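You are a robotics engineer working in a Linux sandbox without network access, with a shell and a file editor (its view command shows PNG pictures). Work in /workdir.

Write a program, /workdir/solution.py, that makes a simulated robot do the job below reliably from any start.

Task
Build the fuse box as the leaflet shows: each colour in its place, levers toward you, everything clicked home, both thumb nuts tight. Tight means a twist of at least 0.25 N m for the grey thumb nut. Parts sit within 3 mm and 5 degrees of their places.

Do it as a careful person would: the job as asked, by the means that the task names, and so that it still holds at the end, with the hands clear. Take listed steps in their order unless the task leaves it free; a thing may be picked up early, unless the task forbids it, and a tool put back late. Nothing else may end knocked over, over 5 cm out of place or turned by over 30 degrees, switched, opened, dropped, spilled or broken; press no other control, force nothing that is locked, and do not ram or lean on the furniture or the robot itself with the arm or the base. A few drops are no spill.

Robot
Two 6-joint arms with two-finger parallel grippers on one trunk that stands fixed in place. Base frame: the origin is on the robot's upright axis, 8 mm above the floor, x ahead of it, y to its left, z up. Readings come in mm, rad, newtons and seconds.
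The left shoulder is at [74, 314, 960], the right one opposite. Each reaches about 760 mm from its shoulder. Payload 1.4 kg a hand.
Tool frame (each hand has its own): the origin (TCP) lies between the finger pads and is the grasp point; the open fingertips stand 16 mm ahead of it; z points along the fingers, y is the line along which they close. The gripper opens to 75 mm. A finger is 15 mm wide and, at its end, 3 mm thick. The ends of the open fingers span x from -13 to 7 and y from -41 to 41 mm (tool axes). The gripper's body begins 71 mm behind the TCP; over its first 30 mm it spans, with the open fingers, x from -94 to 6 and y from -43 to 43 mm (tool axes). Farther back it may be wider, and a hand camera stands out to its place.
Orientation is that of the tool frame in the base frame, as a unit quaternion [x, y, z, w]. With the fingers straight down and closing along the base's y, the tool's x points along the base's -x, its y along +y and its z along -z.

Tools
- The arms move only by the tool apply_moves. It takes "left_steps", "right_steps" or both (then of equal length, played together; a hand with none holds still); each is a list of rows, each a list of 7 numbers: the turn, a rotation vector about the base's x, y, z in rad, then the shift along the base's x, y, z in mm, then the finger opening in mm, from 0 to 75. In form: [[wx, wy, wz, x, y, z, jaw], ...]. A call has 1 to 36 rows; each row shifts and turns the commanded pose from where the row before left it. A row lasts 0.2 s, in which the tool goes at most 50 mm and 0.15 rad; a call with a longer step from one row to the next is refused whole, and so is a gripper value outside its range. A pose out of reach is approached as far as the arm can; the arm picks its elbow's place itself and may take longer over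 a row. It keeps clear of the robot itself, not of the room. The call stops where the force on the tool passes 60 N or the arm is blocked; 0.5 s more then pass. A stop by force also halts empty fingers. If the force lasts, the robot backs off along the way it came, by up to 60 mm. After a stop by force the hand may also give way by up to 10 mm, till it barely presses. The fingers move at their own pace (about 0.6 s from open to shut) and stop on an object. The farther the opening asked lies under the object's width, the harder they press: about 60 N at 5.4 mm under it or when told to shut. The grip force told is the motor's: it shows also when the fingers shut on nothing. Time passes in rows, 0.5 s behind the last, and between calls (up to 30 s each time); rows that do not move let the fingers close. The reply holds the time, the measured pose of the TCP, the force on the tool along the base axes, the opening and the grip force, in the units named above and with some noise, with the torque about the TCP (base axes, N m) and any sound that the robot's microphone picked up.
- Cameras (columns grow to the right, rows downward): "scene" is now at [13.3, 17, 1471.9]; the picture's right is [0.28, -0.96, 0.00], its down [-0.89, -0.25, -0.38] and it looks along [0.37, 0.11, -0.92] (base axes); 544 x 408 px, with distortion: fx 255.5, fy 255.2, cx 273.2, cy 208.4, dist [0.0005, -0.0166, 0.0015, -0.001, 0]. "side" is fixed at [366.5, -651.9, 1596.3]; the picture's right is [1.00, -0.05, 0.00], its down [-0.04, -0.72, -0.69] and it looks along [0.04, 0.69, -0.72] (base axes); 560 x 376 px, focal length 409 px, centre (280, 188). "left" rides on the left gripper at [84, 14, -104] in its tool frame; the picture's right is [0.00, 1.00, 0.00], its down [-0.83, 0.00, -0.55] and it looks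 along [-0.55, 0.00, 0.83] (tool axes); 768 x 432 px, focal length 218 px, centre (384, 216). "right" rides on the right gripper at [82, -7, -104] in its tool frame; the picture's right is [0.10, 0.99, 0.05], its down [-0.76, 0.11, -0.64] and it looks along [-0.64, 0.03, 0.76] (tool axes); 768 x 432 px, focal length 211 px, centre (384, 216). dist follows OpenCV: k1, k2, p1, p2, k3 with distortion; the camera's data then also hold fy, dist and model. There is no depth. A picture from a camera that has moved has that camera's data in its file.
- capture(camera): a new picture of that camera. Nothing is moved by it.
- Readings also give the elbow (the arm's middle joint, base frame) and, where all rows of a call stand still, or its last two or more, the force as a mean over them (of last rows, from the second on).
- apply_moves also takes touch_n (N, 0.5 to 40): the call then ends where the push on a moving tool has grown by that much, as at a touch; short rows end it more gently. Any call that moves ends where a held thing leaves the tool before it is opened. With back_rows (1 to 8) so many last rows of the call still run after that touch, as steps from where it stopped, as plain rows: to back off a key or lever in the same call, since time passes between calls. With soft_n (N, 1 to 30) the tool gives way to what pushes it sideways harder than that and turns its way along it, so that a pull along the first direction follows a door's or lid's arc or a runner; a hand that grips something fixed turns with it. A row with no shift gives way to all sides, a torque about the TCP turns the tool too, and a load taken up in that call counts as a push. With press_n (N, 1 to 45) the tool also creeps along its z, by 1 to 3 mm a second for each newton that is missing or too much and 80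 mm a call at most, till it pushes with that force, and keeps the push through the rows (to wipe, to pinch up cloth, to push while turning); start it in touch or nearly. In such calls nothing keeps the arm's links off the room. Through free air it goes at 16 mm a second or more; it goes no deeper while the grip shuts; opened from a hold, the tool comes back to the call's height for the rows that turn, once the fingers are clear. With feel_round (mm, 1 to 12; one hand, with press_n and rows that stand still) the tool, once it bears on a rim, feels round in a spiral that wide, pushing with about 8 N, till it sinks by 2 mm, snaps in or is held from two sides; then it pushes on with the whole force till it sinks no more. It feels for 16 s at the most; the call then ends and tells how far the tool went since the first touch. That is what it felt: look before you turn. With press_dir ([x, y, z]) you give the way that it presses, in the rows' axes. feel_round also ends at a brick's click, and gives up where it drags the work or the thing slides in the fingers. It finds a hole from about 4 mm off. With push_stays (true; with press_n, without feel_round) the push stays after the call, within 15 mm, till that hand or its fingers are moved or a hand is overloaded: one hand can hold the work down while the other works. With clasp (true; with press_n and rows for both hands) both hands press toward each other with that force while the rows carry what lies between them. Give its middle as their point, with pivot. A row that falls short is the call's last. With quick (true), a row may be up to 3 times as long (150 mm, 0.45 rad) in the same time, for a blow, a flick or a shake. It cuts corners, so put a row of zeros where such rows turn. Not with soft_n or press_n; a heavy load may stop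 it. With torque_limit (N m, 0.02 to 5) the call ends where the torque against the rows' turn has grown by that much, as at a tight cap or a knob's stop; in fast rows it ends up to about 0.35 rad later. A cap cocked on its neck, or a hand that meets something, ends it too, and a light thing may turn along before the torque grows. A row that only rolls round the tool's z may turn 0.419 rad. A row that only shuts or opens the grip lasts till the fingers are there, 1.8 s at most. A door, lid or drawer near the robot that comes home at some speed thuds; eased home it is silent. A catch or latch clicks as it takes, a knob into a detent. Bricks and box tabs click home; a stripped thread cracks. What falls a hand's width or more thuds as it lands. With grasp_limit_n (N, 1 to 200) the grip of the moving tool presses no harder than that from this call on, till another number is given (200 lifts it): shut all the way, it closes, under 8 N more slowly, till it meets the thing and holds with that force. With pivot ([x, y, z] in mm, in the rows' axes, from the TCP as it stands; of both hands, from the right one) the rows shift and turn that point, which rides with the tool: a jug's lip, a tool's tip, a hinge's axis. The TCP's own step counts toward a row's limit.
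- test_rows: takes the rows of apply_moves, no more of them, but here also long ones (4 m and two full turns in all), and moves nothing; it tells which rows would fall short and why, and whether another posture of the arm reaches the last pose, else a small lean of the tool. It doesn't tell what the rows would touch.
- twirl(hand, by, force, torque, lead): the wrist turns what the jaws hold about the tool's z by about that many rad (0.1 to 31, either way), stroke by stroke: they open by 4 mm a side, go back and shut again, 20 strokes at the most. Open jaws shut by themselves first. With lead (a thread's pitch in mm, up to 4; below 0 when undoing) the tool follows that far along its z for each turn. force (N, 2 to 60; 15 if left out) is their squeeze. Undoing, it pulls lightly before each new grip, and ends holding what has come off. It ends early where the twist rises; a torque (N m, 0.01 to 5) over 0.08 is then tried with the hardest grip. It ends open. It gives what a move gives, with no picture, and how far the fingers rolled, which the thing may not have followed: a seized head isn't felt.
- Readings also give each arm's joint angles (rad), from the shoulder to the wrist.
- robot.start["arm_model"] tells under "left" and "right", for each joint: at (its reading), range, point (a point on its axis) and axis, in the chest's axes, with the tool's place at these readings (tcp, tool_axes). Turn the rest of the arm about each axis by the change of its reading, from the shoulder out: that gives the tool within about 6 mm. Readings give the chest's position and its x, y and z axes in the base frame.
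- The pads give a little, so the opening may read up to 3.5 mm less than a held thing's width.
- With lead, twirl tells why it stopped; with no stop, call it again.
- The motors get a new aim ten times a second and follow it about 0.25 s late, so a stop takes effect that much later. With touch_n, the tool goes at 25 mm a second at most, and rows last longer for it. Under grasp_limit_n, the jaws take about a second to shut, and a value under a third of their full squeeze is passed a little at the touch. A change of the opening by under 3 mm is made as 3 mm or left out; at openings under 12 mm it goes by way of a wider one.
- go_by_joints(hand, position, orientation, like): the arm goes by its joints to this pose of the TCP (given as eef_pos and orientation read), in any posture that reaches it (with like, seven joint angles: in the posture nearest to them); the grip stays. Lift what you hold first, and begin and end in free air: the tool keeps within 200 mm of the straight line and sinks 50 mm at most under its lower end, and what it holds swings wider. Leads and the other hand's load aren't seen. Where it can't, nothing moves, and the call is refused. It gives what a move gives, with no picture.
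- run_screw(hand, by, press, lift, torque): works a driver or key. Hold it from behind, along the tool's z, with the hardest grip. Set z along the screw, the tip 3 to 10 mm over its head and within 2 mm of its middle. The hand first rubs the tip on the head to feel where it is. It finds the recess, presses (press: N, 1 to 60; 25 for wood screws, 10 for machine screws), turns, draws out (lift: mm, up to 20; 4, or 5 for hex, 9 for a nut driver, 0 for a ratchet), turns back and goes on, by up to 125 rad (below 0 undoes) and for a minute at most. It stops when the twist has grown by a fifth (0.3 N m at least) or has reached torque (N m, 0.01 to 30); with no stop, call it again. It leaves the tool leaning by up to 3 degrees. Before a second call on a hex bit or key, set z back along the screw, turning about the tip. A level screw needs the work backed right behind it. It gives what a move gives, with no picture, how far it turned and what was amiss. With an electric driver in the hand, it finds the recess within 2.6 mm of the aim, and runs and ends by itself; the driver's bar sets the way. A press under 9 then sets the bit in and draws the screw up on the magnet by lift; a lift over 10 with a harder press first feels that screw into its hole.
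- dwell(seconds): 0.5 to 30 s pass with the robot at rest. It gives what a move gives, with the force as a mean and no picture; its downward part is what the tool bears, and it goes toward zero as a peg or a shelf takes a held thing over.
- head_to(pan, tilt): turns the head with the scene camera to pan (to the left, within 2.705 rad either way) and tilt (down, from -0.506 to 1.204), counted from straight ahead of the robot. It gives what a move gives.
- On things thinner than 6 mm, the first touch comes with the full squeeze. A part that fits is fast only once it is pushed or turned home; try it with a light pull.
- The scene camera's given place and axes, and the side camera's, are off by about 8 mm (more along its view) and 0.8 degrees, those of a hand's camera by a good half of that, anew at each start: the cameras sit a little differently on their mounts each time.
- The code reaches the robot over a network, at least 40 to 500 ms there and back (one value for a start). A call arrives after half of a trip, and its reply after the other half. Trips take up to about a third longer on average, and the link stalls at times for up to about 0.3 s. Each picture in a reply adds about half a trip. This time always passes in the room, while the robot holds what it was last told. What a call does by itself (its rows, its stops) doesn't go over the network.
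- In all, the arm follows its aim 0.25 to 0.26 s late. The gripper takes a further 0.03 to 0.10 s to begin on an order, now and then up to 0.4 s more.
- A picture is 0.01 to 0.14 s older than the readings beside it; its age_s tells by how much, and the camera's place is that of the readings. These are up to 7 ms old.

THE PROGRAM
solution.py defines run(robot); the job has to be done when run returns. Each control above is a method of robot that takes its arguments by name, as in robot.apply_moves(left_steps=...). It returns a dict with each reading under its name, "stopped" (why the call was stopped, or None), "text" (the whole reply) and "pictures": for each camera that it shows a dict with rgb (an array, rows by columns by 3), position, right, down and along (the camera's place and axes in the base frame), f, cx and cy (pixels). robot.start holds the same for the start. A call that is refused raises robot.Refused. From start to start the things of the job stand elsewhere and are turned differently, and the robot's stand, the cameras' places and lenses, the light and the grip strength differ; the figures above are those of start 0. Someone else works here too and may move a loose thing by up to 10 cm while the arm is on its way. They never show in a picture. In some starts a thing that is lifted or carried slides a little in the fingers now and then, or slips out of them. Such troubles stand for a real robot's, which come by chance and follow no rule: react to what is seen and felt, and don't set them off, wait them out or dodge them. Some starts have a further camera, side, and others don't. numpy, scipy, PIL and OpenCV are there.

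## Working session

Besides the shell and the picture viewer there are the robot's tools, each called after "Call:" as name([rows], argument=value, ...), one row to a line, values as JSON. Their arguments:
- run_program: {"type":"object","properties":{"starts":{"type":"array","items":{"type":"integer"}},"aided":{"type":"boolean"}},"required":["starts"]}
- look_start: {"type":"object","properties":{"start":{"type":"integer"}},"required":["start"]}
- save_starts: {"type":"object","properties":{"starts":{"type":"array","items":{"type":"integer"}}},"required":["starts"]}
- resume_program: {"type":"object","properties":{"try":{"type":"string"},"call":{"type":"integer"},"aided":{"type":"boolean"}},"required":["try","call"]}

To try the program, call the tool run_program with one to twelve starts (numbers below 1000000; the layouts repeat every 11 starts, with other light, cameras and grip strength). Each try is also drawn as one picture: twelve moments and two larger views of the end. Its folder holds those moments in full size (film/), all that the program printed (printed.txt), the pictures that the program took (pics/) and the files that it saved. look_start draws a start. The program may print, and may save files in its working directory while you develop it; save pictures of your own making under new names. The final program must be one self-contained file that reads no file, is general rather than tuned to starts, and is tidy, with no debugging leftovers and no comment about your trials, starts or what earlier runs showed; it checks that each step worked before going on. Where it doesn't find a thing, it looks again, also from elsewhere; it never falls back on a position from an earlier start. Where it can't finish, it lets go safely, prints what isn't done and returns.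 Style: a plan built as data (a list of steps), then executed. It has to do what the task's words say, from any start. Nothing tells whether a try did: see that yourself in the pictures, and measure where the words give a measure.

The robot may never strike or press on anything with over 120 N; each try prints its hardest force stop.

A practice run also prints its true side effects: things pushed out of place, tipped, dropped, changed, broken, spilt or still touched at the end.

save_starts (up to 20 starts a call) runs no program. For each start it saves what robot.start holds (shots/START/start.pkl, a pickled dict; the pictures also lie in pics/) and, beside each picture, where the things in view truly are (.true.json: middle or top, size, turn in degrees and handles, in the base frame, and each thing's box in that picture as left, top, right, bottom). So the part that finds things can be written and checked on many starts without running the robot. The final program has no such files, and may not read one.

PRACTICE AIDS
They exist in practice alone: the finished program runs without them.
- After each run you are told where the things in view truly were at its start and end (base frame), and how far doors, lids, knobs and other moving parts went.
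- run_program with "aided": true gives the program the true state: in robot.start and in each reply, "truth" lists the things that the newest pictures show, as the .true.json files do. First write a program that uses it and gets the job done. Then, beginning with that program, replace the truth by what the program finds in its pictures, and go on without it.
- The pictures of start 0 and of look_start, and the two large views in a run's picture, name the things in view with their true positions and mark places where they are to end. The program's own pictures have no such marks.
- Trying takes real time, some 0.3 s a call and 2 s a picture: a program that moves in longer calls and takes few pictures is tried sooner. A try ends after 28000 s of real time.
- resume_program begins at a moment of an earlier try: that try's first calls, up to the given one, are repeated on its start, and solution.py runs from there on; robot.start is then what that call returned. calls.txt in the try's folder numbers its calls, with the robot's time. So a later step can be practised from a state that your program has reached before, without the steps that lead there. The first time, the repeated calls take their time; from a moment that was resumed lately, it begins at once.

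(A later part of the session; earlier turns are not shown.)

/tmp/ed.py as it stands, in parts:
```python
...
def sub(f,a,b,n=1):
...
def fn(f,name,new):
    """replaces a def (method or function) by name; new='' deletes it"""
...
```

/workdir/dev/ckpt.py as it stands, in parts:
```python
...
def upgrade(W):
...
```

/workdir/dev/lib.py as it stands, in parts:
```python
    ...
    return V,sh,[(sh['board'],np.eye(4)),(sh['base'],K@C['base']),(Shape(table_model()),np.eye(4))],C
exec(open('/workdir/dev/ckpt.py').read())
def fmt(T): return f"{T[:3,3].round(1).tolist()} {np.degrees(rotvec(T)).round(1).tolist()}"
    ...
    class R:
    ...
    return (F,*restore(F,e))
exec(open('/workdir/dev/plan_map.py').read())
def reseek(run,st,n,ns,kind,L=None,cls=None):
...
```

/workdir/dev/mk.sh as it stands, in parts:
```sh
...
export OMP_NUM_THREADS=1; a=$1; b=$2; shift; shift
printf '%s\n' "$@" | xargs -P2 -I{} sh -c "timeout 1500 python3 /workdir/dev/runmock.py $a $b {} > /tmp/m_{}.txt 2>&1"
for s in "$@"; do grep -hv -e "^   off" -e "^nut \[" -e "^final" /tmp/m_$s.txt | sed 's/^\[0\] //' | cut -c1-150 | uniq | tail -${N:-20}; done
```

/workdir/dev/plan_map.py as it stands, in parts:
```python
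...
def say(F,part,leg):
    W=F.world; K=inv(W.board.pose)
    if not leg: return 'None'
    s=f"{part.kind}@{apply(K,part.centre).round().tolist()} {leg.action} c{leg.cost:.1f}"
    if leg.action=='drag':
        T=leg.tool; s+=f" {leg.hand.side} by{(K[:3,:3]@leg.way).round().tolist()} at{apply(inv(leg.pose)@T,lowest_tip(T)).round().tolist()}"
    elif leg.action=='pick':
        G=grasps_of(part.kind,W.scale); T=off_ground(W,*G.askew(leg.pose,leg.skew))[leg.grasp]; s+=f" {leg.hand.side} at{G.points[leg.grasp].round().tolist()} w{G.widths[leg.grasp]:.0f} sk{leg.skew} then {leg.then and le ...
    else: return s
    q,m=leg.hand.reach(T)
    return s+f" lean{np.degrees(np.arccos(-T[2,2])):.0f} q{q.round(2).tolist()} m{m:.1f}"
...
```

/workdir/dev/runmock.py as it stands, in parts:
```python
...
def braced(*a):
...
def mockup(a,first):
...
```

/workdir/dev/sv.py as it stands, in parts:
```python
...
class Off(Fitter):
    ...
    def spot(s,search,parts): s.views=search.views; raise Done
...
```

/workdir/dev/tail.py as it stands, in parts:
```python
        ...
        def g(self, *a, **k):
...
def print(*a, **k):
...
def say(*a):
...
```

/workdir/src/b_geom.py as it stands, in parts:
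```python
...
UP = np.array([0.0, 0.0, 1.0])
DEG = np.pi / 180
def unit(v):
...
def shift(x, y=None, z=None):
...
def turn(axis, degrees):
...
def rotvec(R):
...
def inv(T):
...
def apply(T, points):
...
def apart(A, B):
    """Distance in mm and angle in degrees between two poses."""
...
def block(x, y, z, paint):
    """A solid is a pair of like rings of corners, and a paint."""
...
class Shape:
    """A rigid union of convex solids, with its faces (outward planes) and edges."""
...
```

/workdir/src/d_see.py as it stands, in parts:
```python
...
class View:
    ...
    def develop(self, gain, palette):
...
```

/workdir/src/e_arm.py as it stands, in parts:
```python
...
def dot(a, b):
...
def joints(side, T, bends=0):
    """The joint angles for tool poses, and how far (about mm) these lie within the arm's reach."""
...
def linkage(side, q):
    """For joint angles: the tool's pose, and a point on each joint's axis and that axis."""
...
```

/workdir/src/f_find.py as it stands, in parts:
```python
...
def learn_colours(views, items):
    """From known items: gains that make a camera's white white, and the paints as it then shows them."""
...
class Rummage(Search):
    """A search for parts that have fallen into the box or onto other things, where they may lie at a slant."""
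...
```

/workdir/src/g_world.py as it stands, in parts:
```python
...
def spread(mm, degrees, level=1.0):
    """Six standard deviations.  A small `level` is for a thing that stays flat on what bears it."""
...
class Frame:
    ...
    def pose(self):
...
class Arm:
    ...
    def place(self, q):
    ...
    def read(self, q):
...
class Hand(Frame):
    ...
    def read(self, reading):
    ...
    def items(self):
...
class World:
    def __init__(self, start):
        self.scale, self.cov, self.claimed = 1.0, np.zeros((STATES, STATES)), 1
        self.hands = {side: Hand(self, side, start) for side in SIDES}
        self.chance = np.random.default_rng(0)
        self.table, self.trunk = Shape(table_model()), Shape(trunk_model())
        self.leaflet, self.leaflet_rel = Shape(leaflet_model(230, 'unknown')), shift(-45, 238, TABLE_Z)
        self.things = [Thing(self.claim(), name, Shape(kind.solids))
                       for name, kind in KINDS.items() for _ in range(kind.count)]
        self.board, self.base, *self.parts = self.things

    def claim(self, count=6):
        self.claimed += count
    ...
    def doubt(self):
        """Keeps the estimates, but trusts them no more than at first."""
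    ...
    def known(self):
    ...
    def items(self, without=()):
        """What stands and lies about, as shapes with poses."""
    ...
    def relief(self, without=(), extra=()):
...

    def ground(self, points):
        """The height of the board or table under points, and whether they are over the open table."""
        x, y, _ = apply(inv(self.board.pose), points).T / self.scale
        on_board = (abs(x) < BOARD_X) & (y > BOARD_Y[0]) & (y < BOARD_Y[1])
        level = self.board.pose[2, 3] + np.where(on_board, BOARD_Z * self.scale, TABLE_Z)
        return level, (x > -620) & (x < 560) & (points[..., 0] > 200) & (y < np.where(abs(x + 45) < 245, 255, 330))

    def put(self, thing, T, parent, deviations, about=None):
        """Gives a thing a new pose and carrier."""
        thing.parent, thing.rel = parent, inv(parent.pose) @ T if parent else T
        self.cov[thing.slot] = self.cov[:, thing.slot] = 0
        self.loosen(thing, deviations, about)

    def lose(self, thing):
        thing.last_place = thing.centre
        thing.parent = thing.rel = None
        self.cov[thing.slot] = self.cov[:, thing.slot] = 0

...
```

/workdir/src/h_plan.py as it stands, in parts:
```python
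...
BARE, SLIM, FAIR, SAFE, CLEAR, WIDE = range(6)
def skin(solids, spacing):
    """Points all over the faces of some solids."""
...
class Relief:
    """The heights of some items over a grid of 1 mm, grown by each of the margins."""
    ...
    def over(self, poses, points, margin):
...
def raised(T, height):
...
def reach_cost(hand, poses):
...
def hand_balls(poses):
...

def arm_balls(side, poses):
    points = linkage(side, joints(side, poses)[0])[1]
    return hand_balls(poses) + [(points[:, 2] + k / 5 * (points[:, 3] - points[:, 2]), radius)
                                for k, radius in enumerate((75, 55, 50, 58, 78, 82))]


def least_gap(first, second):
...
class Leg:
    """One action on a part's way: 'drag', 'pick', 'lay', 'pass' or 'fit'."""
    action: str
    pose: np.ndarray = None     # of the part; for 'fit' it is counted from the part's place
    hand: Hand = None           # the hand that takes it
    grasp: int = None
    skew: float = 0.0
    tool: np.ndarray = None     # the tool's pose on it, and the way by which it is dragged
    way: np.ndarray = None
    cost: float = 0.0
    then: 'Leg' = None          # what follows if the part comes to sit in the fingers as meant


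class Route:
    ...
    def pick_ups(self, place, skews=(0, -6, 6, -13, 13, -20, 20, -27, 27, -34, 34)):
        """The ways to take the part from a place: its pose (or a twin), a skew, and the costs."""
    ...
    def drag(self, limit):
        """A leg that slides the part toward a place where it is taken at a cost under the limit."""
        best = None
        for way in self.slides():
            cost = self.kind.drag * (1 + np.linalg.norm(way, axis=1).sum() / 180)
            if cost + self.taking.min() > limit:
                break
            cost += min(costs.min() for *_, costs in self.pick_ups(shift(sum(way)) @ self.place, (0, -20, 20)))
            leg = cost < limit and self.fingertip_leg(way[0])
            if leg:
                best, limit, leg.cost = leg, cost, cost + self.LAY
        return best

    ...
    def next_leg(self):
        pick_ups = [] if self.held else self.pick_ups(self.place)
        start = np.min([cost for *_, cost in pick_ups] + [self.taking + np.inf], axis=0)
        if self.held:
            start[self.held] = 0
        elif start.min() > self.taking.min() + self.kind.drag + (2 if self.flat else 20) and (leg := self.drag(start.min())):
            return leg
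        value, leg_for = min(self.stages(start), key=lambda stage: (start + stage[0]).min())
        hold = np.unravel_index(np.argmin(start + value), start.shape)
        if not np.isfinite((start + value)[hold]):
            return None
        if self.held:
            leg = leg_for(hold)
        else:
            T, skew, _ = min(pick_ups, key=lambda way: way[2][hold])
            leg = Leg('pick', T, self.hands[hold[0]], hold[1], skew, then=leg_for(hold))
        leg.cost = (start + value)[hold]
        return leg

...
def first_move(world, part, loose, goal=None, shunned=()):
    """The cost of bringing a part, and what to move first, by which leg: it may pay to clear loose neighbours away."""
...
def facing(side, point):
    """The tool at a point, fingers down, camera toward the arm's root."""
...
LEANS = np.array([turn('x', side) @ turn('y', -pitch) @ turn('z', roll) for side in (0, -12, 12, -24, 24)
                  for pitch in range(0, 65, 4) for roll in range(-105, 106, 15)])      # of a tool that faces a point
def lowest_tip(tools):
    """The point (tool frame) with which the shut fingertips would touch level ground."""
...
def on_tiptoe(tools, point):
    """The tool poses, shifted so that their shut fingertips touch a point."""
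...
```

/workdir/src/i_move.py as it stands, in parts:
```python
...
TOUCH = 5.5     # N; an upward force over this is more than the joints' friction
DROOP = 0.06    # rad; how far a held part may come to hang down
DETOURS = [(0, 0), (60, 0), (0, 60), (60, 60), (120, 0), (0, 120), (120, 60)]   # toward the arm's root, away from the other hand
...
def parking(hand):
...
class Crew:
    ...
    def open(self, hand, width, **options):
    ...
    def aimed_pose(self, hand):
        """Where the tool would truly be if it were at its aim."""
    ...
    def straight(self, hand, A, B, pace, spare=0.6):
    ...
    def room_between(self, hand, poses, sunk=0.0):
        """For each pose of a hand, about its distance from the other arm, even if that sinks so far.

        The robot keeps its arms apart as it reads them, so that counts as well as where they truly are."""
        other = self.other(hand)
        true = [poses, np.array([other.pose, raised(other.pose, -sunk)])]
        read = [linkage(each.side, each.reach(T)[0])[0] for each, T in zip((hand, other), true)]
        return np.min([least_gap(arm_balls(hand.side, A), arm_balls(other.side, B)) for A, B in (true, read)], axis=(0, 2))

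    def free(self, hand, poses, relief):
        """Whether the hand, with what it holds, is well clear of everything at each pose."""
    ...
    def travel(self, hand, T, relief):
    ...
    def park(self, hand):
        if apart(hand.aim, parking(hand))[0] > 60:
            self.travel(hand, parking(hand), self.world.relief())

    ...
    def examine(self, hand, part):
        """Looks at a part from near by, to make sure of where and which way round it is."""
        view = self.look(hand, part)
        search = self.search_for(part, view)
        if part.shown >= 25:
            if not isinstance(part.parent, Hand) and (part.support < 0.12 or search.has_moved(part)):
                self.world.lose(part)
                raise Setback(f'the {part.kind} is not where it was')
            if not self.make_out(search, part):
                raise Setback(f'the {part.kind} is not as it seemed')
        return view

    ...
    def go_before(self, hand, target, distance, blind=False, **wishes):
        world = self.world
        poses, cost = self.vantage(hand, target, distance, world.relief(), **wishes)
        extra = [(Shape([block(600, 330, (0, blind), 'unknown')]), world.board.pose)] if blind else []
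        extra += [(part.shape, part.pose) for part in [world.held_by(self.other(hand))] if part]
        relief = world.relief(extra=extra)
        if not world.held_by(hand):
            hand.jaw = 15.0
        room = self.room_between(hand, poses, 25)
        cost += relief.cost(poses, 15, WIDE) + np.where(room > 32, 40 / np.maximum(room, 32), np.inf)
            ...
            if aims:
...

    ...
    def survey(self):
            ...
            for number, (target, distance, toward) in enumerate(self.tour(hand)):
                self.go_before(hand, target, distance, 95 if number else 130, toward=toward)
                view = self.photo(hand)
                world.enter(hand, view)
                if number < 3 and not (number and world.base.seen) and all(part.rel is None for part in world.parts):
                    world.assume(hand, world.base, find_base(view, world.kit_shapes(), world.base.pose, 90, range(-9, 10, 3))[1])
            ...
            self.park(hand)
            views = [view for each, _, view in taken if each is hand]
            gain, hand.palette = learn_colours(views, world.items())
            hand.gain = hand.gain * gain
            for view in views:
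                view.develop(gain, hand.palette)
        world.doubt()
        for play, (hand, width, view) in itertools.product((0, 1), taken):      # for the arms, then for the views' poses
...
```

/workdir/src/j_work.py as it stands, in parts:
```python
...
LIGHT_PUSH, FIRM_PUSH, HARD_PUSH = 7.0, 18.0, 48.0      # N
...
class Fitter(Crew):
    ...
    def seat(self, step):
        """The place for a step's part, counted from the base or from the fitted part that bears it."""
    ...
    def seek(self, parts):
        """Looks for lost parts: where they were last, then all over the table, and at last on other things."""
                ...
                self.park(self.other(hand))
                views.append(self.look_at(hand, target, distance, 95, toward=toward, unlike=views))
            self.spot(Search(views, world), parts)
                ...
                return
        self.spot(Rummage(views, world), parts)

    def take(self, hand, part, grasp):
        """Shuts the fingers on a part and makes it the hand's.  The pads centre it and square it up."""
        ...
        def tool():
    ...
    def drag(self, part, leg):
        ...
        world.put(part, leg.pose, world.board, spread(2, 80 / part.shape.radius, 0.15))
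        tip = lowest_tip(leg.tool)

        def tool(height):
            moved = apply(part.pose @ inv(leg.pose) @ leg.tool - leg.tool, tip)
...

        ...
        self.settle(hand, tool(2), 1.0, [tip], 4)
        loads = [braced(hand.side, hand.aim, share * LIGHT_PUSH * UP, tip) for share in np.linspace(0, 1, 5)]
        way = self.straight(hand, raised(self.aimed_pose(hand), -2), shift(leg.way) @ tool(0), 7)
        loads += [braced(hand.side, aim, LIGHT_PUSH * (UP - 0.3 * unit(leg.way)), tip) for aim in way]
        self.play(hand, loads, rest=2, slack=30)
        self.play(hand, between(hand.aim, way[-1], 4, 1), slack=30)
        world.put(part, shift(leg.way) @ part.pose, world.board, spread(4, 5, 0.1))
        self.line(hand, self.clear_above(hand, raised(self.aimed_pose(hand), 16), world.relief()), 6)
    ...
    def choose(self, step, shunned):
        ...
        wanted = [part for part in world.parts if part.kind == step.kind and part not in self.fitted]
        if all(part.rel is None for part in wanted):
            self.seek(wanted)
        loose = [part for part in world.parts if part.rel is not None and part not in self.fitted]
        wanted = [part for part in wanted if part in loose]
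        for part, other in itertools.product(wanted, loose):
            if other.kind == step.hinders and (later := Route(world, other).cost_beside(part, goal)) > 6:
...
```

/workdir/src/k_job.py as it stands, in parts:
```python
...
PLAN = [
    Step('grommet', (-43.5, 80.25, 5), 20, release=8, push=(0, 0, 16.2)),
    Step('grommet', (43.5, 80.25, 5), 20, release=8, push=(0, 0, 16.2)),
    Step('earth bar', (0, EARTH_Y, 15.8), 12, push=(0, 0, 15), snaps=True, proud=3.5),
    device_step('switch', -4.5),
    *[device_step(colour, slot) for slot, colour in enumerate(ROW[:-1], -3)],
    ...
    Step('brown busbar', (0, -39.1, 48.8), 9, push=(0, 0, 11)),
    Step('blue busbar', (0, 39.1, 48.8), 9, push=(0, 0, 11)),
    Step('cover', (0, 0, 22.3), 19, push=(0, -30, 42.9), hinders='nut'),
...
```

```bash
cd /workdir && cat dev/ed.py; cat dev/trace.py | cut -c1-260; cat dev/mock.py | cut -c1-240; cat dev/runmock.py | cut -c1-240; cat dev/ckpt.py | cut -c1-220
```

```text
import re
def sub(f,a,b,n=1):
    p=f'/workdir/src/{f}.py' if '/' not in f else f; s=open(p).read(); assert s.count(a)>=1,(f,a); assert n!=1 or s.count(a)==1,(f,a,s.count(a)); open(p,'w').write(s.replace(a,b))
def fn(f,name,new):
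    """replaces a def (method or function) by name; new='' deletes it"""
    p=f'/workdir/src/{f}.py' if '/' not in f else f; L=open(p).read().split('\n')
    i=[k for k,l in enumerate(L) if re.match(r'\s*(def|class) '+name+r'\b',l)]; assert len(i)==1,(name,i); i=i[0]
    ind=len(L[i])-len(L[i].lstrip()); j=i+1
    while j<len(L) and (not L[j].strip() or len(L[j])-len(L[j].lstrip())>ind): j+=1
    if new:
        while not L[j-1].strip(): j-=1
    open(p,'w').write('\n'.join(L[:i]+(new.strip('\n').split('\n') if new else [])+L[j:]))

import time as _time
_TR = [None]
def log(*a):
    if _TR[0] is None: print(*a, flush=True)
    else: _TR[0].write(' '.join(map(str, a)) + '\n'); _TR[0].flush()
def _kit(W,T): return inv(W.base.pose)@T
def _fmt(T): return f"{T[:3,3].round(1).tolist()} {np.degrees(rotvec(T)).round(1).tolist()}".replace(', ',',')
def _trace():
    def wrap(name):
        f=getattr(Fitter,name)
        def g(self,part,leg,*a):
            W=self.world; s=f"[{getattr(self.robot,'n',0)}] {part.kind} {name} c{leg.cost:.1f}"
            if leg.hand and leg.grasp is not None:
                G=grasps_of(part.kind,W.scale).poses[leg.grasp]; s+=f" {leg.hand.side[0]} at{(G@[*PAD_MIDDLE,1])[:3].round().astype(int).tolist()} y{'xyz'[abs(G[:3,1]).argmax()]} z{G[:3,2].round(1).tolist()} sk{leg.skew} lean{np.degrees(np.arccos(-.99999*(leg.
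            if name=='lay': s+=f" {leg.pose[:2,3].round().tolist()}"
            if name=='drag': s+=f" {leg.hand.side[0]} from{apply(inv(W.board.pose),part.centre).round().tolist()} by{(leg.way@W.board.pose[:3,:3]).round().tolist()} at{apply(inv(leg.pose)@leg.tool,[0,0,TIP]).round().tolist()} lean{np.degrees(np.arccos(-leg.too
            log(s.replace(', ',',')); r=f(self,part,leg,*a)
            if name=='fit' and part.rel is not None:
                D=min((inv(self.seat(a[0]))@part.pose@t for t in KINDS[part.kind].twins),key=lambda D:apart(D,np.eye(4))[1]); log('   off',_fmt(D),f'sup {part.support:.2f} base',_fmt(W.base.rel))
            return r
        setattr(Fitter,name,g)
    for n in ('pick','lay','hand_over','fit','drag'):
        if hasattr(Fitter,n): wrap(n)
_trace()
class Mock:
    class Refused(Exception): pass
    def __init__(s,st,layout):
        s.start=dict(shot(st)); s.rng=np.random.default_rng(st); s.calls=0; s.pics=0; s.clock=0
        s.aim={h:reading_pose(s.start,h) for h in SIDES}; s.at=dict(s.aim); s.w={h:75. for h in SIDES}; s.held={h:None for h in SIDES}
        s.mount={h:inv(s.aim[h])@View(s.start['pictures'][h]).told for h in SIDES}
        s.scale,s.B=layout['scale'],layout['board']; s.sh={k:Shape(KINDS[k].solids,s.scale) for k in KINDS}
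        s.things=[[k,T.copy()] for k,T in layout['parts']]
        s.fixed=[(s.sh['board'],s.B),(s.sh['base'],s.B),(Shape(table_model()),s.B),(Shape(leaflet_model(208,'white')),s.B@layout.get('leaflet',shift(-45,240,TABLE_Z)))]
    def true(s,h):
        a=Arm(None,h); a.read(joints(h,s.at[h])[0]); return a.pose
    def reply(s,text=''):
        r=dict(stopped=None,text=text,clock=s.clock,pictures={})
        for h in SIDES:
            r.update({h+'_eef_pos':s.at[h][:3,3].round(1),h+'_orientation':Rotation.from_matrix(s.at[h][:3,:3]).as_quat().round(3),h+'_gripper_width':s.w[h],h+'_wrist_force':np.zeros(3),h+'_mean force':np.zeros(3),h+'_ft_torque':np.zeros(3)
        return r
    def head_to(s,**k): return s.reply()
    def apply_moves(s,left_steps=None,right_steps=None,**kw):
        s.calls+=1; text=''
        for h,rows in zip(SIDES,(left_steps,right_steps)):
            if not rows: continue
            assert len(rows)<=36; s.clock+=.2*len(rows)+.7; moved=False
            for r in rows:
                r=np.array(r); assert np.linalg.norm(r[:3])<=.15 and np.linalg.norm(r[3:6])<=50 and 0<=r[6]<=75,r
                s.aim[h]=nudge(s.aim[h],np.roll(r[:6],3)); moved|=abs(r[:6]).max()>1e-6
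                if joints(h,s.aim[h])[1]<-1: text='out of reach'
            if moved: s.at[h]=nudge(s.aim[h],s.rng.normal(size=6)*spread(.4,.12))
            jaw=rows[-1][6]; T=s.true(h)
            if s.held[h]:
                s.held[h][0][1]=T@s.held[h][1]
                if jaw>s.w[h]: s.held[h]=None; s.w[h]=jaw
            else:
                if jaw<s.w[h]:
                    g=np.mgrid[-6:7:1.5,-s.w[h]/2:s.w[h]/2:.2,2:15:.7].reshape(3,-1).T
                    for t in s.things:
                        if np.linalg.norm(t[1][:3,3]-T[:3,3])>160: continue
                        m=s.sh[t[0]].depth(apply(inv(t[1])@T,g))>0
                        if m.any() and 'busbar' in t[0] and abs(T[:3,1]@t[1][:3,0])>.95: s.held[h]=(t,inv(T)@raised(t[1],-2.5)@shift(0,0,1.5)); jaw=23*s.scale; break
                        if m.any():
                            rel=inv(T)@t[1]; k=abs(rel[1,:3]).argmax(); c=g[m].mean(0)
                            if t[0]!='nut': rel=shift(c)@pose(Rotation.align_vectors([[0,1,0]],[rel[:3,k]*np.sign(rel[1,k])])[0].as_matrix())@shift(-c)@rel
                            y=g[s.sh[t[0]].depth(apply(inv(rel),g))>0,1]; rel=shift(0,-(y.max()+y.min())/2,0)@rel
                            s.held[h]=(t,rel); t[1]=T@rel; jaw=np.ptp(y); break
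                s.w[h]=jaw
        for t in s.things:
            for step in PLAN:
                S=s.B@shift(np.array(step.place)*s.scale); d=(inv(S)@t[1])[:3]@[*s.sh[t[0]].middle,1]-s.sh[t[0]].middle
                if step.kind==t[0] and np.linalg.norm(d[:2])<3:
                    if step.snaps and d[2]<1.5 and len(t)<3: t.append(1); text='heard: snap'
                    if not any(x and x[0] is t for x in s.held.values()): t[1]=raised(t[1],step.thread-d[2])
        r=s.reply(text)
        if 'torque_limit' in kw:
            s.strokes=getattr(s,'strokes',0)+1
            if s.strokes%3==0: r['stopped']='torque'
        if kw.get('grasp_limit_n'): s.hard=kw['grasp_limit_n']==200
        for h in SIDES:
            if getattr(s,'hard',0) and s.held[h] and s.held[h][0][0]=='nut' and not kw: r[h+'_ft_torque']=np.array([0,0,.5])
        return r
    def capture(s,camera):
        s.pics+=1; p=dict(s.start['pictures'][camera]); p['dist']=None; v=View(p)
        if camera in SIDES:
            P=s.at[camera]@s.mount[camera]; p.update(position=P[:3,3],right=P[:3,0],down=P[:3,1],along=P[:3,2]); v.pose=s.true(camera)@s.mount[camera]
        items=s.fixed+[(s.sh[k],T) for k,T,*_ in s.things]+[(Shape(fingers_model(s.w[h],range(3))+palm_model(s.w[h])),s.true(h)) for h in SIDES]
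        p['rgb']=np.clip(Drawing(v,items).rgb,0,255).astype(np.uint8)
        return dict(stopped=None,text='',pictures={camera:p})
"""runmock.py SV first last : runs PLAN[first:last] on a mock, earlier parts placed"""
exec(open('/workdir/dev/lib.py').read()); exec(open('/workdir/dev/mock.py').read()); exec(open('/workdir/dev/trace.py').read())
_drag=Fitter.drag; _braced=braced; PEND=[]
def _d(self,part,leg): PEND[:]=[(min((t for t in self.robot.things if t[0]==part.kind),key=lambda t:apart(t[1],part.pose)[0]),leg.way+UP*(self.world.ground(part.centre+leg.way)[0]-self.world.ground(part.centre)[0]))]; _drag(self,part,leg)
def braced(*a):
    while PEND and a[3] is not PAD_MIDDLE: t,w=PEND.pop(); t[1]=shift(w)@t[1]
    return _braced(*a)
Fitter.drag=_d
def topview(F,name='a',extra=()):
    W=F.world; v=View(dict(rgb=np.zeros((420,1200,3),np.uint8),f=3000,cx=600,cy=290,right=[1,0,0],down=[0,-1,0],along=[0,0,-1],position=[0,0,3000])); v.pose=W.board.pose@v.pose
    return np.clip(Drawing(v,W.items()[:-1]+list(extra)).rgb,0,255).astype(np.uint8)
def mockup(a,first):
    F0=load_state(open(f'/workdir/dev/sv/{a}.ck','rb').read()); W0=F0.world; st=int(a.split('_')[1])
    M=Mock(st%11,dict(scale=W0.scale,board=W0.board.pose,parts=[],leaflet=W0.leaflet_rel)); F=Fitter(M); W=F.world
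    W.correct(np.r_[W0.scale-1,np.zeros(STATES-1)]); W.put(W.board,W0.board.pose,None,spread(0,0)); W.put(W.base,W0.board.pose,W.board,spread(0,0)); W.doubt(); W.cov*=.02; W.fix_scale(); W.leaflet_rel=W0.leaflet_rel
    for p,q in zip(W.parts,W0.parts):
        if q.rel is not None: W.put(p,q.pose,W.board,spread(1,1))
        if q.rel is not None and flat_pose(W,p) is not None: W.put(p,flat_pose(W,p),W.board,spread(1,1))
    for step in PLAN[:first]:
        p=[p for p in W.parts if p.kind==step.kind and p not in F.fitted][0]; F.fitted[p]=step; W.put(p,F.seat(step),W.base,spread(.3,.3))
    M.things=[[p.kind,p.pose.copy()]+[1]*(p in F.fitted) for p in W.parts if p.rel is not None]
    return F,M
if len(sys.argv)>3:
  first,last=map(int,sys.argv[1:3])
  for a in sys.argv[3:]:
    F,M=mockup(a,first); t=time.time()
    for step in PLAN[first:last]:
        if not F.bring(step): print('FAILED',step.kind)
    print('start',a,'calls',M.calls,'pics',M.pics,'time',round(time.time()-t),flush=True)

import pickle, io, zlib, base64, traceback
class _P(pickle.Pickler):
    def persistent_id(s, o):
        if isinstance(o, type) and globals().get(o.__name__) is o and o is not Rotation: return o.__name__
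        if type(o).__name__ in ('Rec', 'Mock'): return 'ROBOT'
def dump_state(F):
    b = io.BytesIO(); _P(b).dump(F); return zlib.compress(b.getvalue(), 1)
def load_state(data, robot=None):
    class U(pickle.Unpickler):
        def persistent_load(s, i): return robot if i == 'ROBOT' else globals()[i]
    F = U(io.BytesIO(zlib.decompress(data))).load()
    for t in F.world.things: t.shape = Shape(KINDS[t.kind].solids, F.world.scale)
    upgrade(F.world)
    F.world.trunk = Shape(trunk_model())
    for t in F.world.things:
        if not hasattr(t, 'doubts'): t.doubts = np.array([-.2]); t.grip_width = t.parent.width if isinstance(t.parent, Hand) else None
    F.fitted = {p: min((s for s in PLAN if s.kind == o.kind), key=lambda s: np.linalg.norm(np.subtract(s.place, o.place))) for p, o in F.fitted.items()}
    return F

def upgrade(W):
    if len(W.cov) != 193: return
    m = lambda i: i + (i >= 19) + (i >= 49); idx = [m(i) for i in range(187)]; C = np.zeros((STATES, STATES)); C[np.ix_(idx, idx)] = W.cov[:187, :187]; W.cov = C
    for f in W.things + [x for h in W.hands.values() for x in (h, h.arm, h.camera, h.fingers)]:
        n = f.slot.stop - f.slot.start; f.slot = slice(m(f.slot.start), m(f.slot.start) + n + (n == 12))
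    for h in W.hands.values(): h.arm.errors = np.r_[h.arm.errors, 0]; C[h.arm.slot.stop - 1, h.arm.slot.stop - 1] = 25
```

```bash
cd /workdir && cat > /tmp/e.py <<'E'
exec(open('dev/ed.py').read())
fn('h_plan','arm_balls','''
def arm_balls(side, poses):
    _, points, axes = linkage(side, joints(side, poses)[0])
    forearm = [(points[:, 2] + k / 5 * (points[:, 3] - points[:, 2]), radius) for k, radius in enumerate((75, 55, 50, 58, 78, 82))]
    return hand_balls(poses) + forearm + [(points[:, 4] - 60 * axes[:, 4], 60)]
''')
sub('h_plan',"# the tool's pose on it, and the way by which it is dragged","# the tool's pose on it, and the motion by which it is dragged")
fn('h_plan','slides','''
    def footprint(self, place):
        """Points on the ground under the part, without those by which it lies against something."""
        shape = self.part.shape
        foot = apply(place, skin([block(*zip(shape.low + 4, shape.high - 4), 'hand')], 8)) * [1, 1, 0]
        under, beside = (-self.relief.over(np.eye(4)[None], foot, margin)[0] for margin in (BARE, FAIR))
        foot[:, 2] = max(self.world.ground(self.part.centre)[0], under.min())
        return foot[beside < max(foot[0, 2], beside.min()) + 0.6]

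    def slides(self, place):
        """The ways in which the part can slide over level ground, each in two stretches; short ones first."""
        foot, axes = self.footprint(place), self.world.board.pose[:3, :2].T
        grid = np.moveaxis(np.mgrid[-70:71, -20:21], 0, -1) * 10
        poses = np.array([shift(step @ axes) for step in grid.reshape(-1, 2)])
        close, wide = (self.relief.over(poses, foot, margin).reshape(*grid.shape[:2], -1) for margin in (BARE, WIDE))
        overhang = (close > 2.5).mean(2)
        narrow = (close.min(2) > -0.6) & (overhang <= 1.1 * overhang[70, 20])
        roomy = narrow & (wide.min(2) > -16.6)

        def reached(free, axis):
            blocks = np.cumsum(~free, axis)
            return free & (blocks == blocks.take([free.shape[axis] // 2], axis))

        ways = []
        for first, second in ((0, 1), (1, 0)):
            ends = reached(narrow, first).take([narrow.shape[second] // 2], second) & (reached(roomy, second) | (grid[..., second] == 0))
            ways += [(end[first] * axes[first], end[second] * axes[second]) for end in grid[ends] if end[first] and not (end % 20).any()]
        return sorted(ways, key=lambda way: np.linalg.norm(way, axis=1).sum())

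    def swerves(self):
        """Series of motions that line the part up with the board's length, in one lane or another; short ones first."""
        foot, (along, across), centre = self.footprint(self.place), self.world.board.pose[:3, :2].T, shift(self.part.centre)
        length = self.place[:3, np.argmax(self.part.shape.high - self.part.shape.low)]
        angle = -np.arctan((length @ across) / (length @ along)) / DEG
        for aside in sorted(range(-40, 41, 5), key=abs):
            shares = np.linspace(0, 1, int(abs(angle) / 4 + abs(aside) / 5) + 2)
            motions = np.array([shift(k * aside * across) @ centre @ turn('z', k * angle) @ inv(centre) for k in shares])
            if len(shares) > 2 and self.relief.over(motions, foot, BARE).min() > -0.6 and abs(self.relief.over(motions[-1:], foot, FAIR)).max() < 2.5:
                yield motions
''')
fn('h_plan','drag','''
    def drag(self, place, limit):
        """A leg that slides the part from a place toward one where it is taken at a cost under the limit."""
        best = None
        for way in self.slides(place):
            cost = self.kind.drag * (1 + np.linalg.norm(way, axis=1).sum() / 180)
            if cost + self.taking.min() > limit:
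                break
            cost += self.taking_from(shift(sum(way)) @ place)
            distances = np.arange(0, min(np.linalg.norm(way[0]), 200) + 1, 10)
            leg = cost < limit and self.fingertip_leg(place, [shift(distance * unit(way[0])) for distance in distances])
            if leg:
                best, limit, leg.cost = leg, cost, cost + self.LAY
        return best

    def line_up(self):
        """A leg that turns the part into a lane, if it can then be taken or dragged."""
        for motions in itertools.islice(self.swerves(), 4):
            if leg := self.fingertip_leg(self.place, motions):
                cost = self.taking_from(motions[-1] @ self.place)
                onward = self.drag(motions[-1] @ self.place, cost)
                leg.cost = (onward.cost if onward else cost + self.LAY) + self.kind.drag
                if np.isfinite(leg.cost):
                    return leg

    def taking_from(self, place):
        return min(costs.min() for *_, costs in self.pick_ups(place, (0, -20, 20)))
''')
fn('h_plan','fingertip_leg','''
    def fingertip_leg(self, T, motions):
        """The leg in which a fingertip on the bulkiest solid of the part, at T, draws it farthest through a series of motions."""
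        shape, legs = self.part.shape, []
        centre, half = (a[np.argmax(shape.boxes[1].prod(1))] for a in shape.boxes)
        spine = np.outer(np.linspace(-1, 1, 9), np.maximum(half - max(half.min(), 7), 0) * (half == half.max()))
        spine = apply(T, np.unique(centre + spine, axis=0))
        ahead, height = unit(apply(motions[1], spine) - spine), np.ptp(apply(T, shape.corners)[:, 2])
        points = spine - np.clip(0.75 * height - 6, 2.5, 7) * ahead     # so that it neither tips over nor slips away
        points[:, 2] -= Relief([(shape, T)], np.eye(4)).over(np.eye(4)[None], points, FAIR)[0]
        veers = abs(np.cross(points[:, None] - spine, ahead)[..., 2].mean(1)) / 12 + np.maximum(dot(spine.mean(0) - points, ahead), 0) / 50
        veers[self.world.ground(points)[0] < self.world.ground(points)[0].max()] = np.inf
        for hand in self.hands:
            tools = np.vstack([on_tiptoe(facing(hand.side, apply(motions[len(motions) // 3], point)) @ LEANS, point) for point in points])
            costs = np.repeat(veers, len(LEANS))
            for k, motion in enumerate(motions):
                poses = motion @ tools
                cost = np.maximum(reach_cost(hand, poses), reach_cost(hand, raised(poses, -12))) + 3 * (1 + tools[:, 2, 2])
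                cost[np.isfinite(cost)] += self.relief.cost(poses[np.isfinite(cost)], 0, SLIM)
                costs = np.maximum(cost, costs)
                best = np.argsort(costs)[:min(600, np.isfinite(costs).sum())]
                tools, costs = tools[best], costs[best]
                if k and len(costs):
                    legs.append(Leg('drag', T, hand, tool=tools[0], way=motion, cost=costs[0] + 8 * (len(motions) - 1) / k))
        return min(legs, key=lambda leg: leg.cost, default=None)
''')
sub('h_plan','''        elif start.min() > self.taking.min() + self.kind.drag + (2 if self.flat else 20) and (leg := self.drag(start.min())):
            return leg
''','''        elif start.min() > self.taking.min() + self.kind.drag + (2 if self.flat else 20):
            if leg := self.drag(self.place, start.min()) or np.isinf(start.min()) and self.line_up():
                return leg
''')
sub('j_work','''shift(leg.way) @ tool(0), 7)
        loads += [braced(hand.side, aim, LIGHT_PUSH * (UP - 0.3 * unit(leg.way)), tip) for aim in way]''','''leg.way @ tool(0), 7)
        loads += [braced(hand.side, aim, LIGHT_PUSH * (UP - 0.3 * unit(apply(way[-1] - way[0], tip))), tip) for aim in way]''')
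sub('j_work',"for share in np.linspace(0, 1, 5)]\n        way = self.straight(hand, raised(self.aimed_pose(hand), -2), leg.way @ tool(0), 7)\n        loads += [braced(hand.side, aim, LIGHT_PUSH * (UP - 0.3 * unit(apply(way[-1] - way[0], tip))), tip) for aim in way]",
"for share in (0, 0.25, 0.5, 0.75, 1, 1, 1)]\n        way = self.straight(hand, raised(self.aimed_pose(hand), -2), leg.way @ tool(0), 7)\n        loads += [braced(hand.side, aim, LIGHT_PUSH * (UP - 0.3 * ahead), tip) for aim in way]")
sub('j_work',"        tip = lowest_tip(leg.tool)\n","        tip = lowest_tip(leg.tool)\n        ahead = unit(apply(leg.way @ leg.tool - leg.tool, tip))\n")
sub('j_work',"world.put(part, shift(leg.way) @ part.pose,","world.put(part, leg.way @ part.pose,")
sub('/workdir/dev/trace.py',"by{(leg.way@W.board.pose[:3,:3]).round().tolist()}","by{((apply(leg.way,part.centre)-part.centre)@W.board.pose[:3,:3]).round().tolist()} turn{rotvec(leg.way)[2]/DEG:.0f}")
sub('/workdir/dev/plan_map.py',"by{(K[:3,:3]@leg.way).round().tolist()}","by{(K[:3,:3]@(apply(leg.way,part.centre)-part.centre)).round().tolist()} turn{rotvec(leg.way)[2]/DEG:.0f}")
sub('/workdir/dev/runmock.py',"leg.way+UP*(self.world.ground(part.centre+leg.way)[0]-self.world.ground(part.centre)[0]))","raised(leg.way,self.world.ground(apply(leg.way,part.centre))[0]-self.world.ground(part.centre)[0]))")
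sub('/workdir/dev/runmock.py',"t[1]=shift(w)@t[1]","t[1]=w@t[1]")
# strayed parts
sub('g_world',"        self.board, self.base, *self.parts = self.things\n","        self.board, self.base, *self.parts = self.things\n        self.strayed = []       # parts that have been lost from sight and not yet been looked for\n")
sub('g_world',"        thing.last_place = thing.centre\n","        thing.last_place = thing.centre\n        self.strayed.append(thing)\n")
sub('g_world',"""        thing.parent, thing.rel = parent, inv(parent.pose) @ T if parent else T
""","""        thing.parent, thing.rel = parent, inv(parent.pose) @ T if parent else T
        self.strayed = [part for part in self.strayed if part is not thing]
""")
sub('g_world',"    def ground(self, points):",'''    def unknown(self, height):
        """An item that stands for parts, up to this height, whose places are not known."""
        return Shape([block(600, 330, (0, height), 'unknown')]), self.board.pose

    def ground(self, points):''')
sub('i_move',"extra = [(Shape([block(600, 330, (0, blind), 'unknown')]), world.board.pose)] if blind else []","extra = [world.unknown(blind)] if blind else []")
sub('i_move',"""        if apart(hand.aim, parking(hand))[0] > 60:
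            self.travel(hand, parking(hand), self.world.relief())""","""        world = self.world
        if apart(hand.aim, parking(hand))[0] > 60:
            self.travel(hand, parking(hand), world.relief(extra=[world.unknown(TALLEST)] if world.strayed else []))""")
sub('i_move',"DROOP = 0.06 ","TALLEST = 95    # how high a loose part may stand\nDROOP = 0.06 ")
sub('i_move',"95 if number else 130","TALLEST if number else TALLEST + 35")
sub('j_work',"distance, 95, toward","distance, TALLEST, toward")
sub('j_work',"""        if all(part.rel is None for part in wanted):
            self.seek(wanted)
""","""        if all(part.rel is None for part in wanted):
            self.seek(wanted)
        while world.strayed:        # they might be run into
            self.seek(world.strayed[:1])
""")
sub('j_work',"""        self.spot(Rummage(views, world), parts)
""","""        self.spot(Rummage(views, world), parts)
        world.strayed = [part for part in world.strayed if part not in parts]
""")
sub('/workdir/dev/ckpt.py',"def upgrade(W):\n","def upgrade(W):\n    W.strayed = getattr(W, 'strayed', [])\n")
# colours only from the bare box
sub('i_move',"""                world.lose(part)
        world.doubt()
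        for hand in self.hands:""","""                world.lose(part)
        world.doubt()
        bare = all(part.rel is None for part in world.parts)
        for hand in self.hands:""")
sub('i_move',"if number < 3 and not (number and world.base.seen) and all(part.rel is None for part in world.parts):","if bare and number < 3 and not (number and world.base.seen):")
sub('i_move',"""            views = [view for each, _, view in taken if each is hand]
            gain, hand.palette = learn_colours(views, world.items())
            hand.gain = hand.gain * gain
            for view in views:
                view.develop(gain, hand.palette)
""","""            if bare:
                views = [view for each, _, view in taken if each is hand]
                gain, hand.palette = learn_colours(views, world.items())
                hand.gain = hand.gain * gain
                for view in views:
                    view.develop(gain, hand.palette)
""")
E
python3 /tmp/e.py && ./q "
F=load_state(open('/tmp/s76.bin','rb').read()); plan_for(F,'brown busbar'); p=[p for p in F.world.parts if p.kind=='brown busbar'][0]
R=Route(F.world,p); print([(len(m),(apply(m[-1],p.centre)-p.centre).round()) for m in R.swerves()])
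R=Route(F.world,p,without=[q for q in F.world.parts if q.kind in ('nut','cover')]); print(say(F,p,R.next_leg()))"
```

```text
[-18. 143.  -0.] inf None 1.2s
[]
None
```

```bash
cd /workdir && cat > /tmp/e.py <<'E'
exec(open('dev/ed.py').read())
fn('h_plan','swerves','''
    def swerves(self):
        """Series of motions that line the part up with the board's length in a free lane; the safest first."""
        foot, axes, centre = self.footprint(self.place), self.world.board.pose[:3, :2].T, shift(self.part.centre)
        along, across = axes @ self.place[:3, np.argmax(self.part.shape.high - self.part.shape.low)]
        angle, found = -np.arctan(across / along) / DEG, []
        for way in itertools.product(range(-45, 46, 15), range(-40, 41, 5)):
            shares = np.linspace(0, 1, int(abs(angle) / 4 + np.hypot(*way) / 5) + 2)
            motions = np.array([shift(k * (way @ axes)) @ centre @ turn('z', k * angle) @ inv(centre) for k in shares])
            close, wide = (self.relief.over(motions, foot, margin) for margin in (BARE, SAFE))
            if len(shares) > 2 and close.min() > -0.6 and close[-1].max() < 2.5:
                tight = wide.min(1) < -2.6
                found.append((np.hypot(*way) + 60 * tight.mean() + 60 * tight[-1], motions))
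        return [motions for _, motions in sorted(found, key=lambda pair: pair[0])]
''')
sub('h_plan',"itertools.islice(self.swerves(), 4)","self.swerves()[:12:4]")
E
python3 /tmp/e.py && ./q "
F=load_state(open('/tmp/s76.bin','rb').read()); plan_for(F,'brown busbar'); p=[p for p in F.world.parts if p.kind=='brown busbar'][0]
R=Route(F.world,p); print([(len(m),(apply(m[-1],p.centre)-p.centre).round()) for m in R.swerves()])
R=Route(F.world,p,without=[q for q in F.world.parts if q.kind in ('nut','cover')]); print(say(F,p,R.next_leg()))"; cat src/c_models.py | sed -n 1,60p
```

```text
[-18. 143.  -0.] 36.2 brown busbar@[-18.0, 143.0, -0.0] drag c36.2 left by[-30.0, 15.0, 0.0] turn26 at[-71.0, 3.0, 4.0] lean27 q[-0.33, 1.22, 0.82, 0.63, 1.72, 1.7] m12.7 37.6s
[(15, array([13., 31.,  0.])), (12, array([14., 16.,  0.])), (15, array([18., 31.,  0.])), (16, array([23., 31.,  0.])), (13, array([19., 16.,  0.])), (18, array([18., 46.,  0.])), (18, array([23., 46.,  0.])), (14, array([24., 16.,  0.])), (18, array([13., 46.,  0.])), (11, array([ 4., 15.,  0.])), (12, array([ 9., 15.,  0.])), (19, array([28., 46.,  0.])), (14, array([ 3., 30.,  0.])), (17, array([28., 32.,  0.])), (14, array([ 8., 30.,  0.])), (15, array([29., 17.,  0.])), (17, array([ 8., 45.,  0.]))]
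brown busbar@[-18.0, 143.0, -0.0] drag c21.2 left by[-30.0, 15.0, 0.0] turn26 at[-71.0, 3.0, 4.0] lean36 q[-0.39, 1.18, 0.97, 0.33, 1.49, 0.96] m25.6


# --------------------------------------------------------------------------------------------
# Models.  Each part is given as it stands in the finished box: x to the right, y away, z up.
# --------------------------------------------------------------------------------------------

PAINTS = dict(
    unknown=(130, 130, 130), white=(214, 214, 212), table=(104, 126, 107), wood=(182, 161, 131),
    oak=(125, 92, 66), mat=(58, 60, 64), steel=(172, 175, 183), grey=(162, 165, 171),
    slate=(122, 126, 132), ink=(75, 74, 72), black=(56, 57, 58), hand=(65, 64, 62),
    brass=(185, 162, 90), copper=(165, 105, 70), brown=(114, 78, 63), red=(180, 76, 78),
    blue=(80, 112, 178), yellow=(210, 180, 72), green=(78, 132, 84), orange=(218, 130, 76),
    fir=(54, 101, 56), bronze=(138, 105, 46), zinc=(165, 166, 170), hole=(22, 22, 22))
PAINT = {name: number for number, name in enumerate(PAINTS)}
FICKLE = [PAINT[name] for name in ('brass', 'steel', 'bronze', 'zinc', 'hole')]      # their colours tell nothing

ROW = ['red', 'blue', 'yellow', 'blue', 'red', 'yellow', 'blue', 'green', 'orange']
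PITCH, SCREW_PITCH = 17.4, 10.65        # of the devices on the rail, and of the screws on the earth bar
BOARD_X, BOARD_Y, BOARD_Z, TABLE_Z = 415.2, (-106, 202.2), -2.8, -11.1
STUD_X, STUD_Y, STUD_TOP = 108.3, 55.85, 78.3
EARTH_Y, STRIP_Y = -61.0, -45.2


def table_model():
    outline = np.array([[-640, -360, 0], [565, -360, 0], [565, 85, 0], [190, 420, 0], [-640, 420, 0]], float)
    return [(outline - 30 * UP, outline + TABLE_Z * UP, 'table')]


def leaflet_model(half, paint):
    return moved(turn('x', -30), [block(half, (0, 2), (0, 1.414 * half), paint)])


def trunk_model():
    return [block((-200, 180), 420, (700, 905), 'unknown'), block((0, 130), 230, (800, 1500), 'unknown')]


def board_model():
    holders = [block((k * 53.5, k * 68.2), (y + j * 1.9, y + j * 5.3), (BOARD_Z, 7.9), 'oak')
               for k in (-1, 1) for j in (-1, 1) for y in (133.5, 183.6)]
    return [block(BOARD_X, BOARD_Y, (TABLE_Z, BOARD_Z), 'wood'), block(139.9, 96.1, (BOARD_Z, -1.8), 'mat')] + holders


def base_model():
    walls = (5, 22.1)
    solids = [block(123.59, 82.09, (-1.8, 5), 'white'), block(123.6, (-82.1, -78.4), walls, 'white'),
              block(29.3, (78.4, 82.1), walls, 'white'), block(96.4, 16.6, (10.4, 11.4), 'steel'),
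              block(53.8, (EARTH_Y - 5.8, EARTH_Y + 5.8), (5, 16.1), 'grey')]
    for k in (-1, 1):
        solids += [block((k * 120, k * 123.6), 78.4, walls, 'white'),
                   block((k * 57.7, k * 123.6), (78.4, 82.1), walls, 'white'),
                   block((k * 96.4, k * 103.7), 18.8, (5, 25.7), 'grey'),
                   block((k * 53.8, k * 58.3), (EARTH_Y - 7.5, EARTH_Y + 7.5), (5, 25.7), 'grey'),
                   drum(k * STUD_X, STUD_Y, 6.7, (5, 62.3), 'white'),
                   drum(k * STUD_X, STUD_Y, 2.5, (62.3, STUD_TOP), 'brass', 8)]
        solids += [block((k * 38.8, k * 48), (EARTH_Y + j * 6.5, EARTH_Y + j * 9.1), (5, 21.9), 'grey')
                   for j in (-1, 1)]
        solids += [decal((x - 0.63, x + 0.63), (k * 24.8, k * 40.9), 7.1, 'ink') for x in np.arange(-3.5, 5) * PITCH]
    return solids + [decal((x - 7.5, x + 7.5), 2.7, 11.4, 'black') for x in np.arange(-3, 4) * 28.95]
```

```bash
cd /workdir && cat > dev/flat.py <<'E'
import sys; ARGS=sys.argv[1:]; sys.argv=['x']
exec(open('/workdir/dev/runmock.py').read())
def trial(a,seed,kind,verbose=False):
    F,M=mockup(a,13+(kind=='blue busbar')); W=F.world; g=np.random.default_rng(seed); p=[p for p in W.parts if p.kind==kind][0]; R=W.relief([p])
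    while True:
        T=turn('z',g.normal()*16)@turn('x',g.choice([-90,90]))@shift(-p.shape.middle)
        c=np.array([g.normal()*25,(133 if kind[1]=='r' else 175)+g.normal()*20,0]); T=W.board.pose@shift(c)@T; C=apply(T,p.shape.corners)
        lv=W.ground(C)[0]; T=raised(T,lv.max()-C[:,2].min())
        if np.ptp(lv)<1 and R.over(T[None],skin(p.shape.solids,3),BARE).min()>-.5: break
    W.put(p,T,W.board,spread(1,1)); step=[s for s in PLAN if s.kind==kind][0]; out=[]; t=time.time()
    head=f"{a} {seed} {kind[:5]} {c[:2].round()} {np.degrees(np.arctan2(*(inv(W.board.pose)@T)[1::-1,0])):.0f}"
    for _ in range(9):
        loose=[q for q in W.parts if q.rel is not None and q not in F.fitted]
        cost,q,leg=first_move(W,p,loose,F.seat(step))
        if verbose: print(say(F,q,leg))
        if not leg: out.append('NONE'); break
        if q is not p: out.append(q.kind[:6]); q.rel=None
        elif leg.action=='drag':
            out.append('d%s%.0f'%(((apply(leg.way,p.centre)-p.centre)@W.board.pose[:3,:2]).round().astype(int).tolist(),rotvec(leg.way)[2]/DEG)); W.put(p,leg.way@leg.pose,W.board,spread(1,1))
        else: out.append('pick'); break
    print(head,' '.join(out),'%.0fs'%(time.time()-t),flush=True); return F,p
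if ARGS:
    for a in ARGS:
        for s in range(3): trial(a,s+int(a[-2:])*10,'brown busbar' if s<2 else 'blue busbar')
E
export OMP_NUM_THREADS=1; (timeout 560 python3 dev/flat.py 30_76 30_77 30_78 30_80 29_68 29_71 > /tmp/f1.txt 2>&1 & timeout 560 python3 dev/flat.py 30_81 30_84 30_85 29_72 29_75 > /tmp/f2.txt 2>&1; wait); cat /tmp/f1.txt /tmp/f2.txt
```

```text
30_76 760 brown [  2. 165.] -4 nut nut d[-200, 0]0 d[-40, 0]0 d[0, -80]0 pick 140s
30_76 761 brown [-28. 152.] -6 nut d[-60, 0]0 pick 9s
30_76 762 blue  [ 29. 151.] 6 pick 1s
30_77 770 brown [ 24. 152.] 2 pick 7s
30_77 771 brown [-16. 118.] 0 pick 1s
30_77 772 blue  [ 25. 162.] -8 nut d[-200, 0]0 d[0, -40]0 pick 66s
30_78 780 brown [ 12. 163.] 5 nut d[-180, 0]0 d[0, -40]0 pick 49s
30_78 781 brown [ 21. 162.] -5 nut d[-200, 0]0 d[0, -40]0 pick 54s
30_78 782 blue  [ 12. 224.] 0 d[-200, 0]0 d[-200, 0]0 d[-140, 0]0 d[0, -200]0 pick 57s
30_80 800 brown [ 20. 113.] 0 d[-100, 0]0 d[-160, 0]0 d[0, -100]0 pick 41s
30_80 801 brown [  7. 104.] 0 d[-100, 0]0 d[-140, 0]0 d[0, -100]0 pick 43s
30_80 802 blue  [-21. 153.] 2 nut d[-200, 0]0 d[0, -140]0 pick 49s
Traceback (most recent call last):
  File "/workdir/dev/flat.py", line 24, in <module>
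    for s in range(3): trial(a,s+int(a[-2:])*10,'brown busbar' if s<2 else 'blue busbar')
                       ~~~~~^^^^^^^^^^^^^^^^^^^^^^^^^^^^^^^^^^^^^^^^^^^^^^^^^^^^^^^^^^^^^
  File "/workdir/dev/flat.py", line 4, in trial
    F,M=mockup(a,13+(kind=='blue busbar')); W=F.world; g=np.random.default_rng(seed); p=[p for p in W.parts if p.kind==kind][0]; R=W.relief([p])
        ~~~~~~^^^^^^^^^^^^^^^^^^^^^^^^^^^^
  File "<string>", line 13, in mockup
FileNotFoundError: [Errno 2] No such file or directory: '/workdir/dev/sv/29_68.ck'
30_81 810 brown [-15. 149.] 1 nut d[-200, 0]0 d[0, -80]0 pick 69s
30_81 811 brown [ 18. 104.] -3 d[-200, 0]0 d[-60, 0]0 d[0, -40]0 pick 44s
30_81 812 blue  [-59. 164.] 15 pick 1s
30_84 840 brown [ 47. 153.] -1 nut nut d[-200, 0]0 d[0, -40]0 pick 86s
30_84 841 brown [-28. 105.] 4 d[-60, 0]0 pick 8s
30_84 842 blue  [ 35. 150.] 5 nut nut d[-200, 0]0 d[0, -40]0 pick 58s
30_85 850 brown [ -1. 111.] -2 pick 4s
30_85 851 brown [ 16. 154.] 1 pick 30s
30_85 852 blue  [ 24. 159.] 13 pick 1s
29_72 720 brown [-32. 154.] -14 pick 1s
29_72 721 brown [ -9. 159.] -0 nut d[-200, 0]0 d[0, -40]0 pick 43s
29_72 722 blue  [ 29. 159.] 15 pick 1s
29_75 750 brown [ 23. 156.] 5 nut nut d[-180, 0]0 d[0, -40]0 pick 63s
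29_75 751 brown [-25. 105.] 2 pick 5s
29_75 752 blue  [ 41. 157.] 7 pick 4s
```

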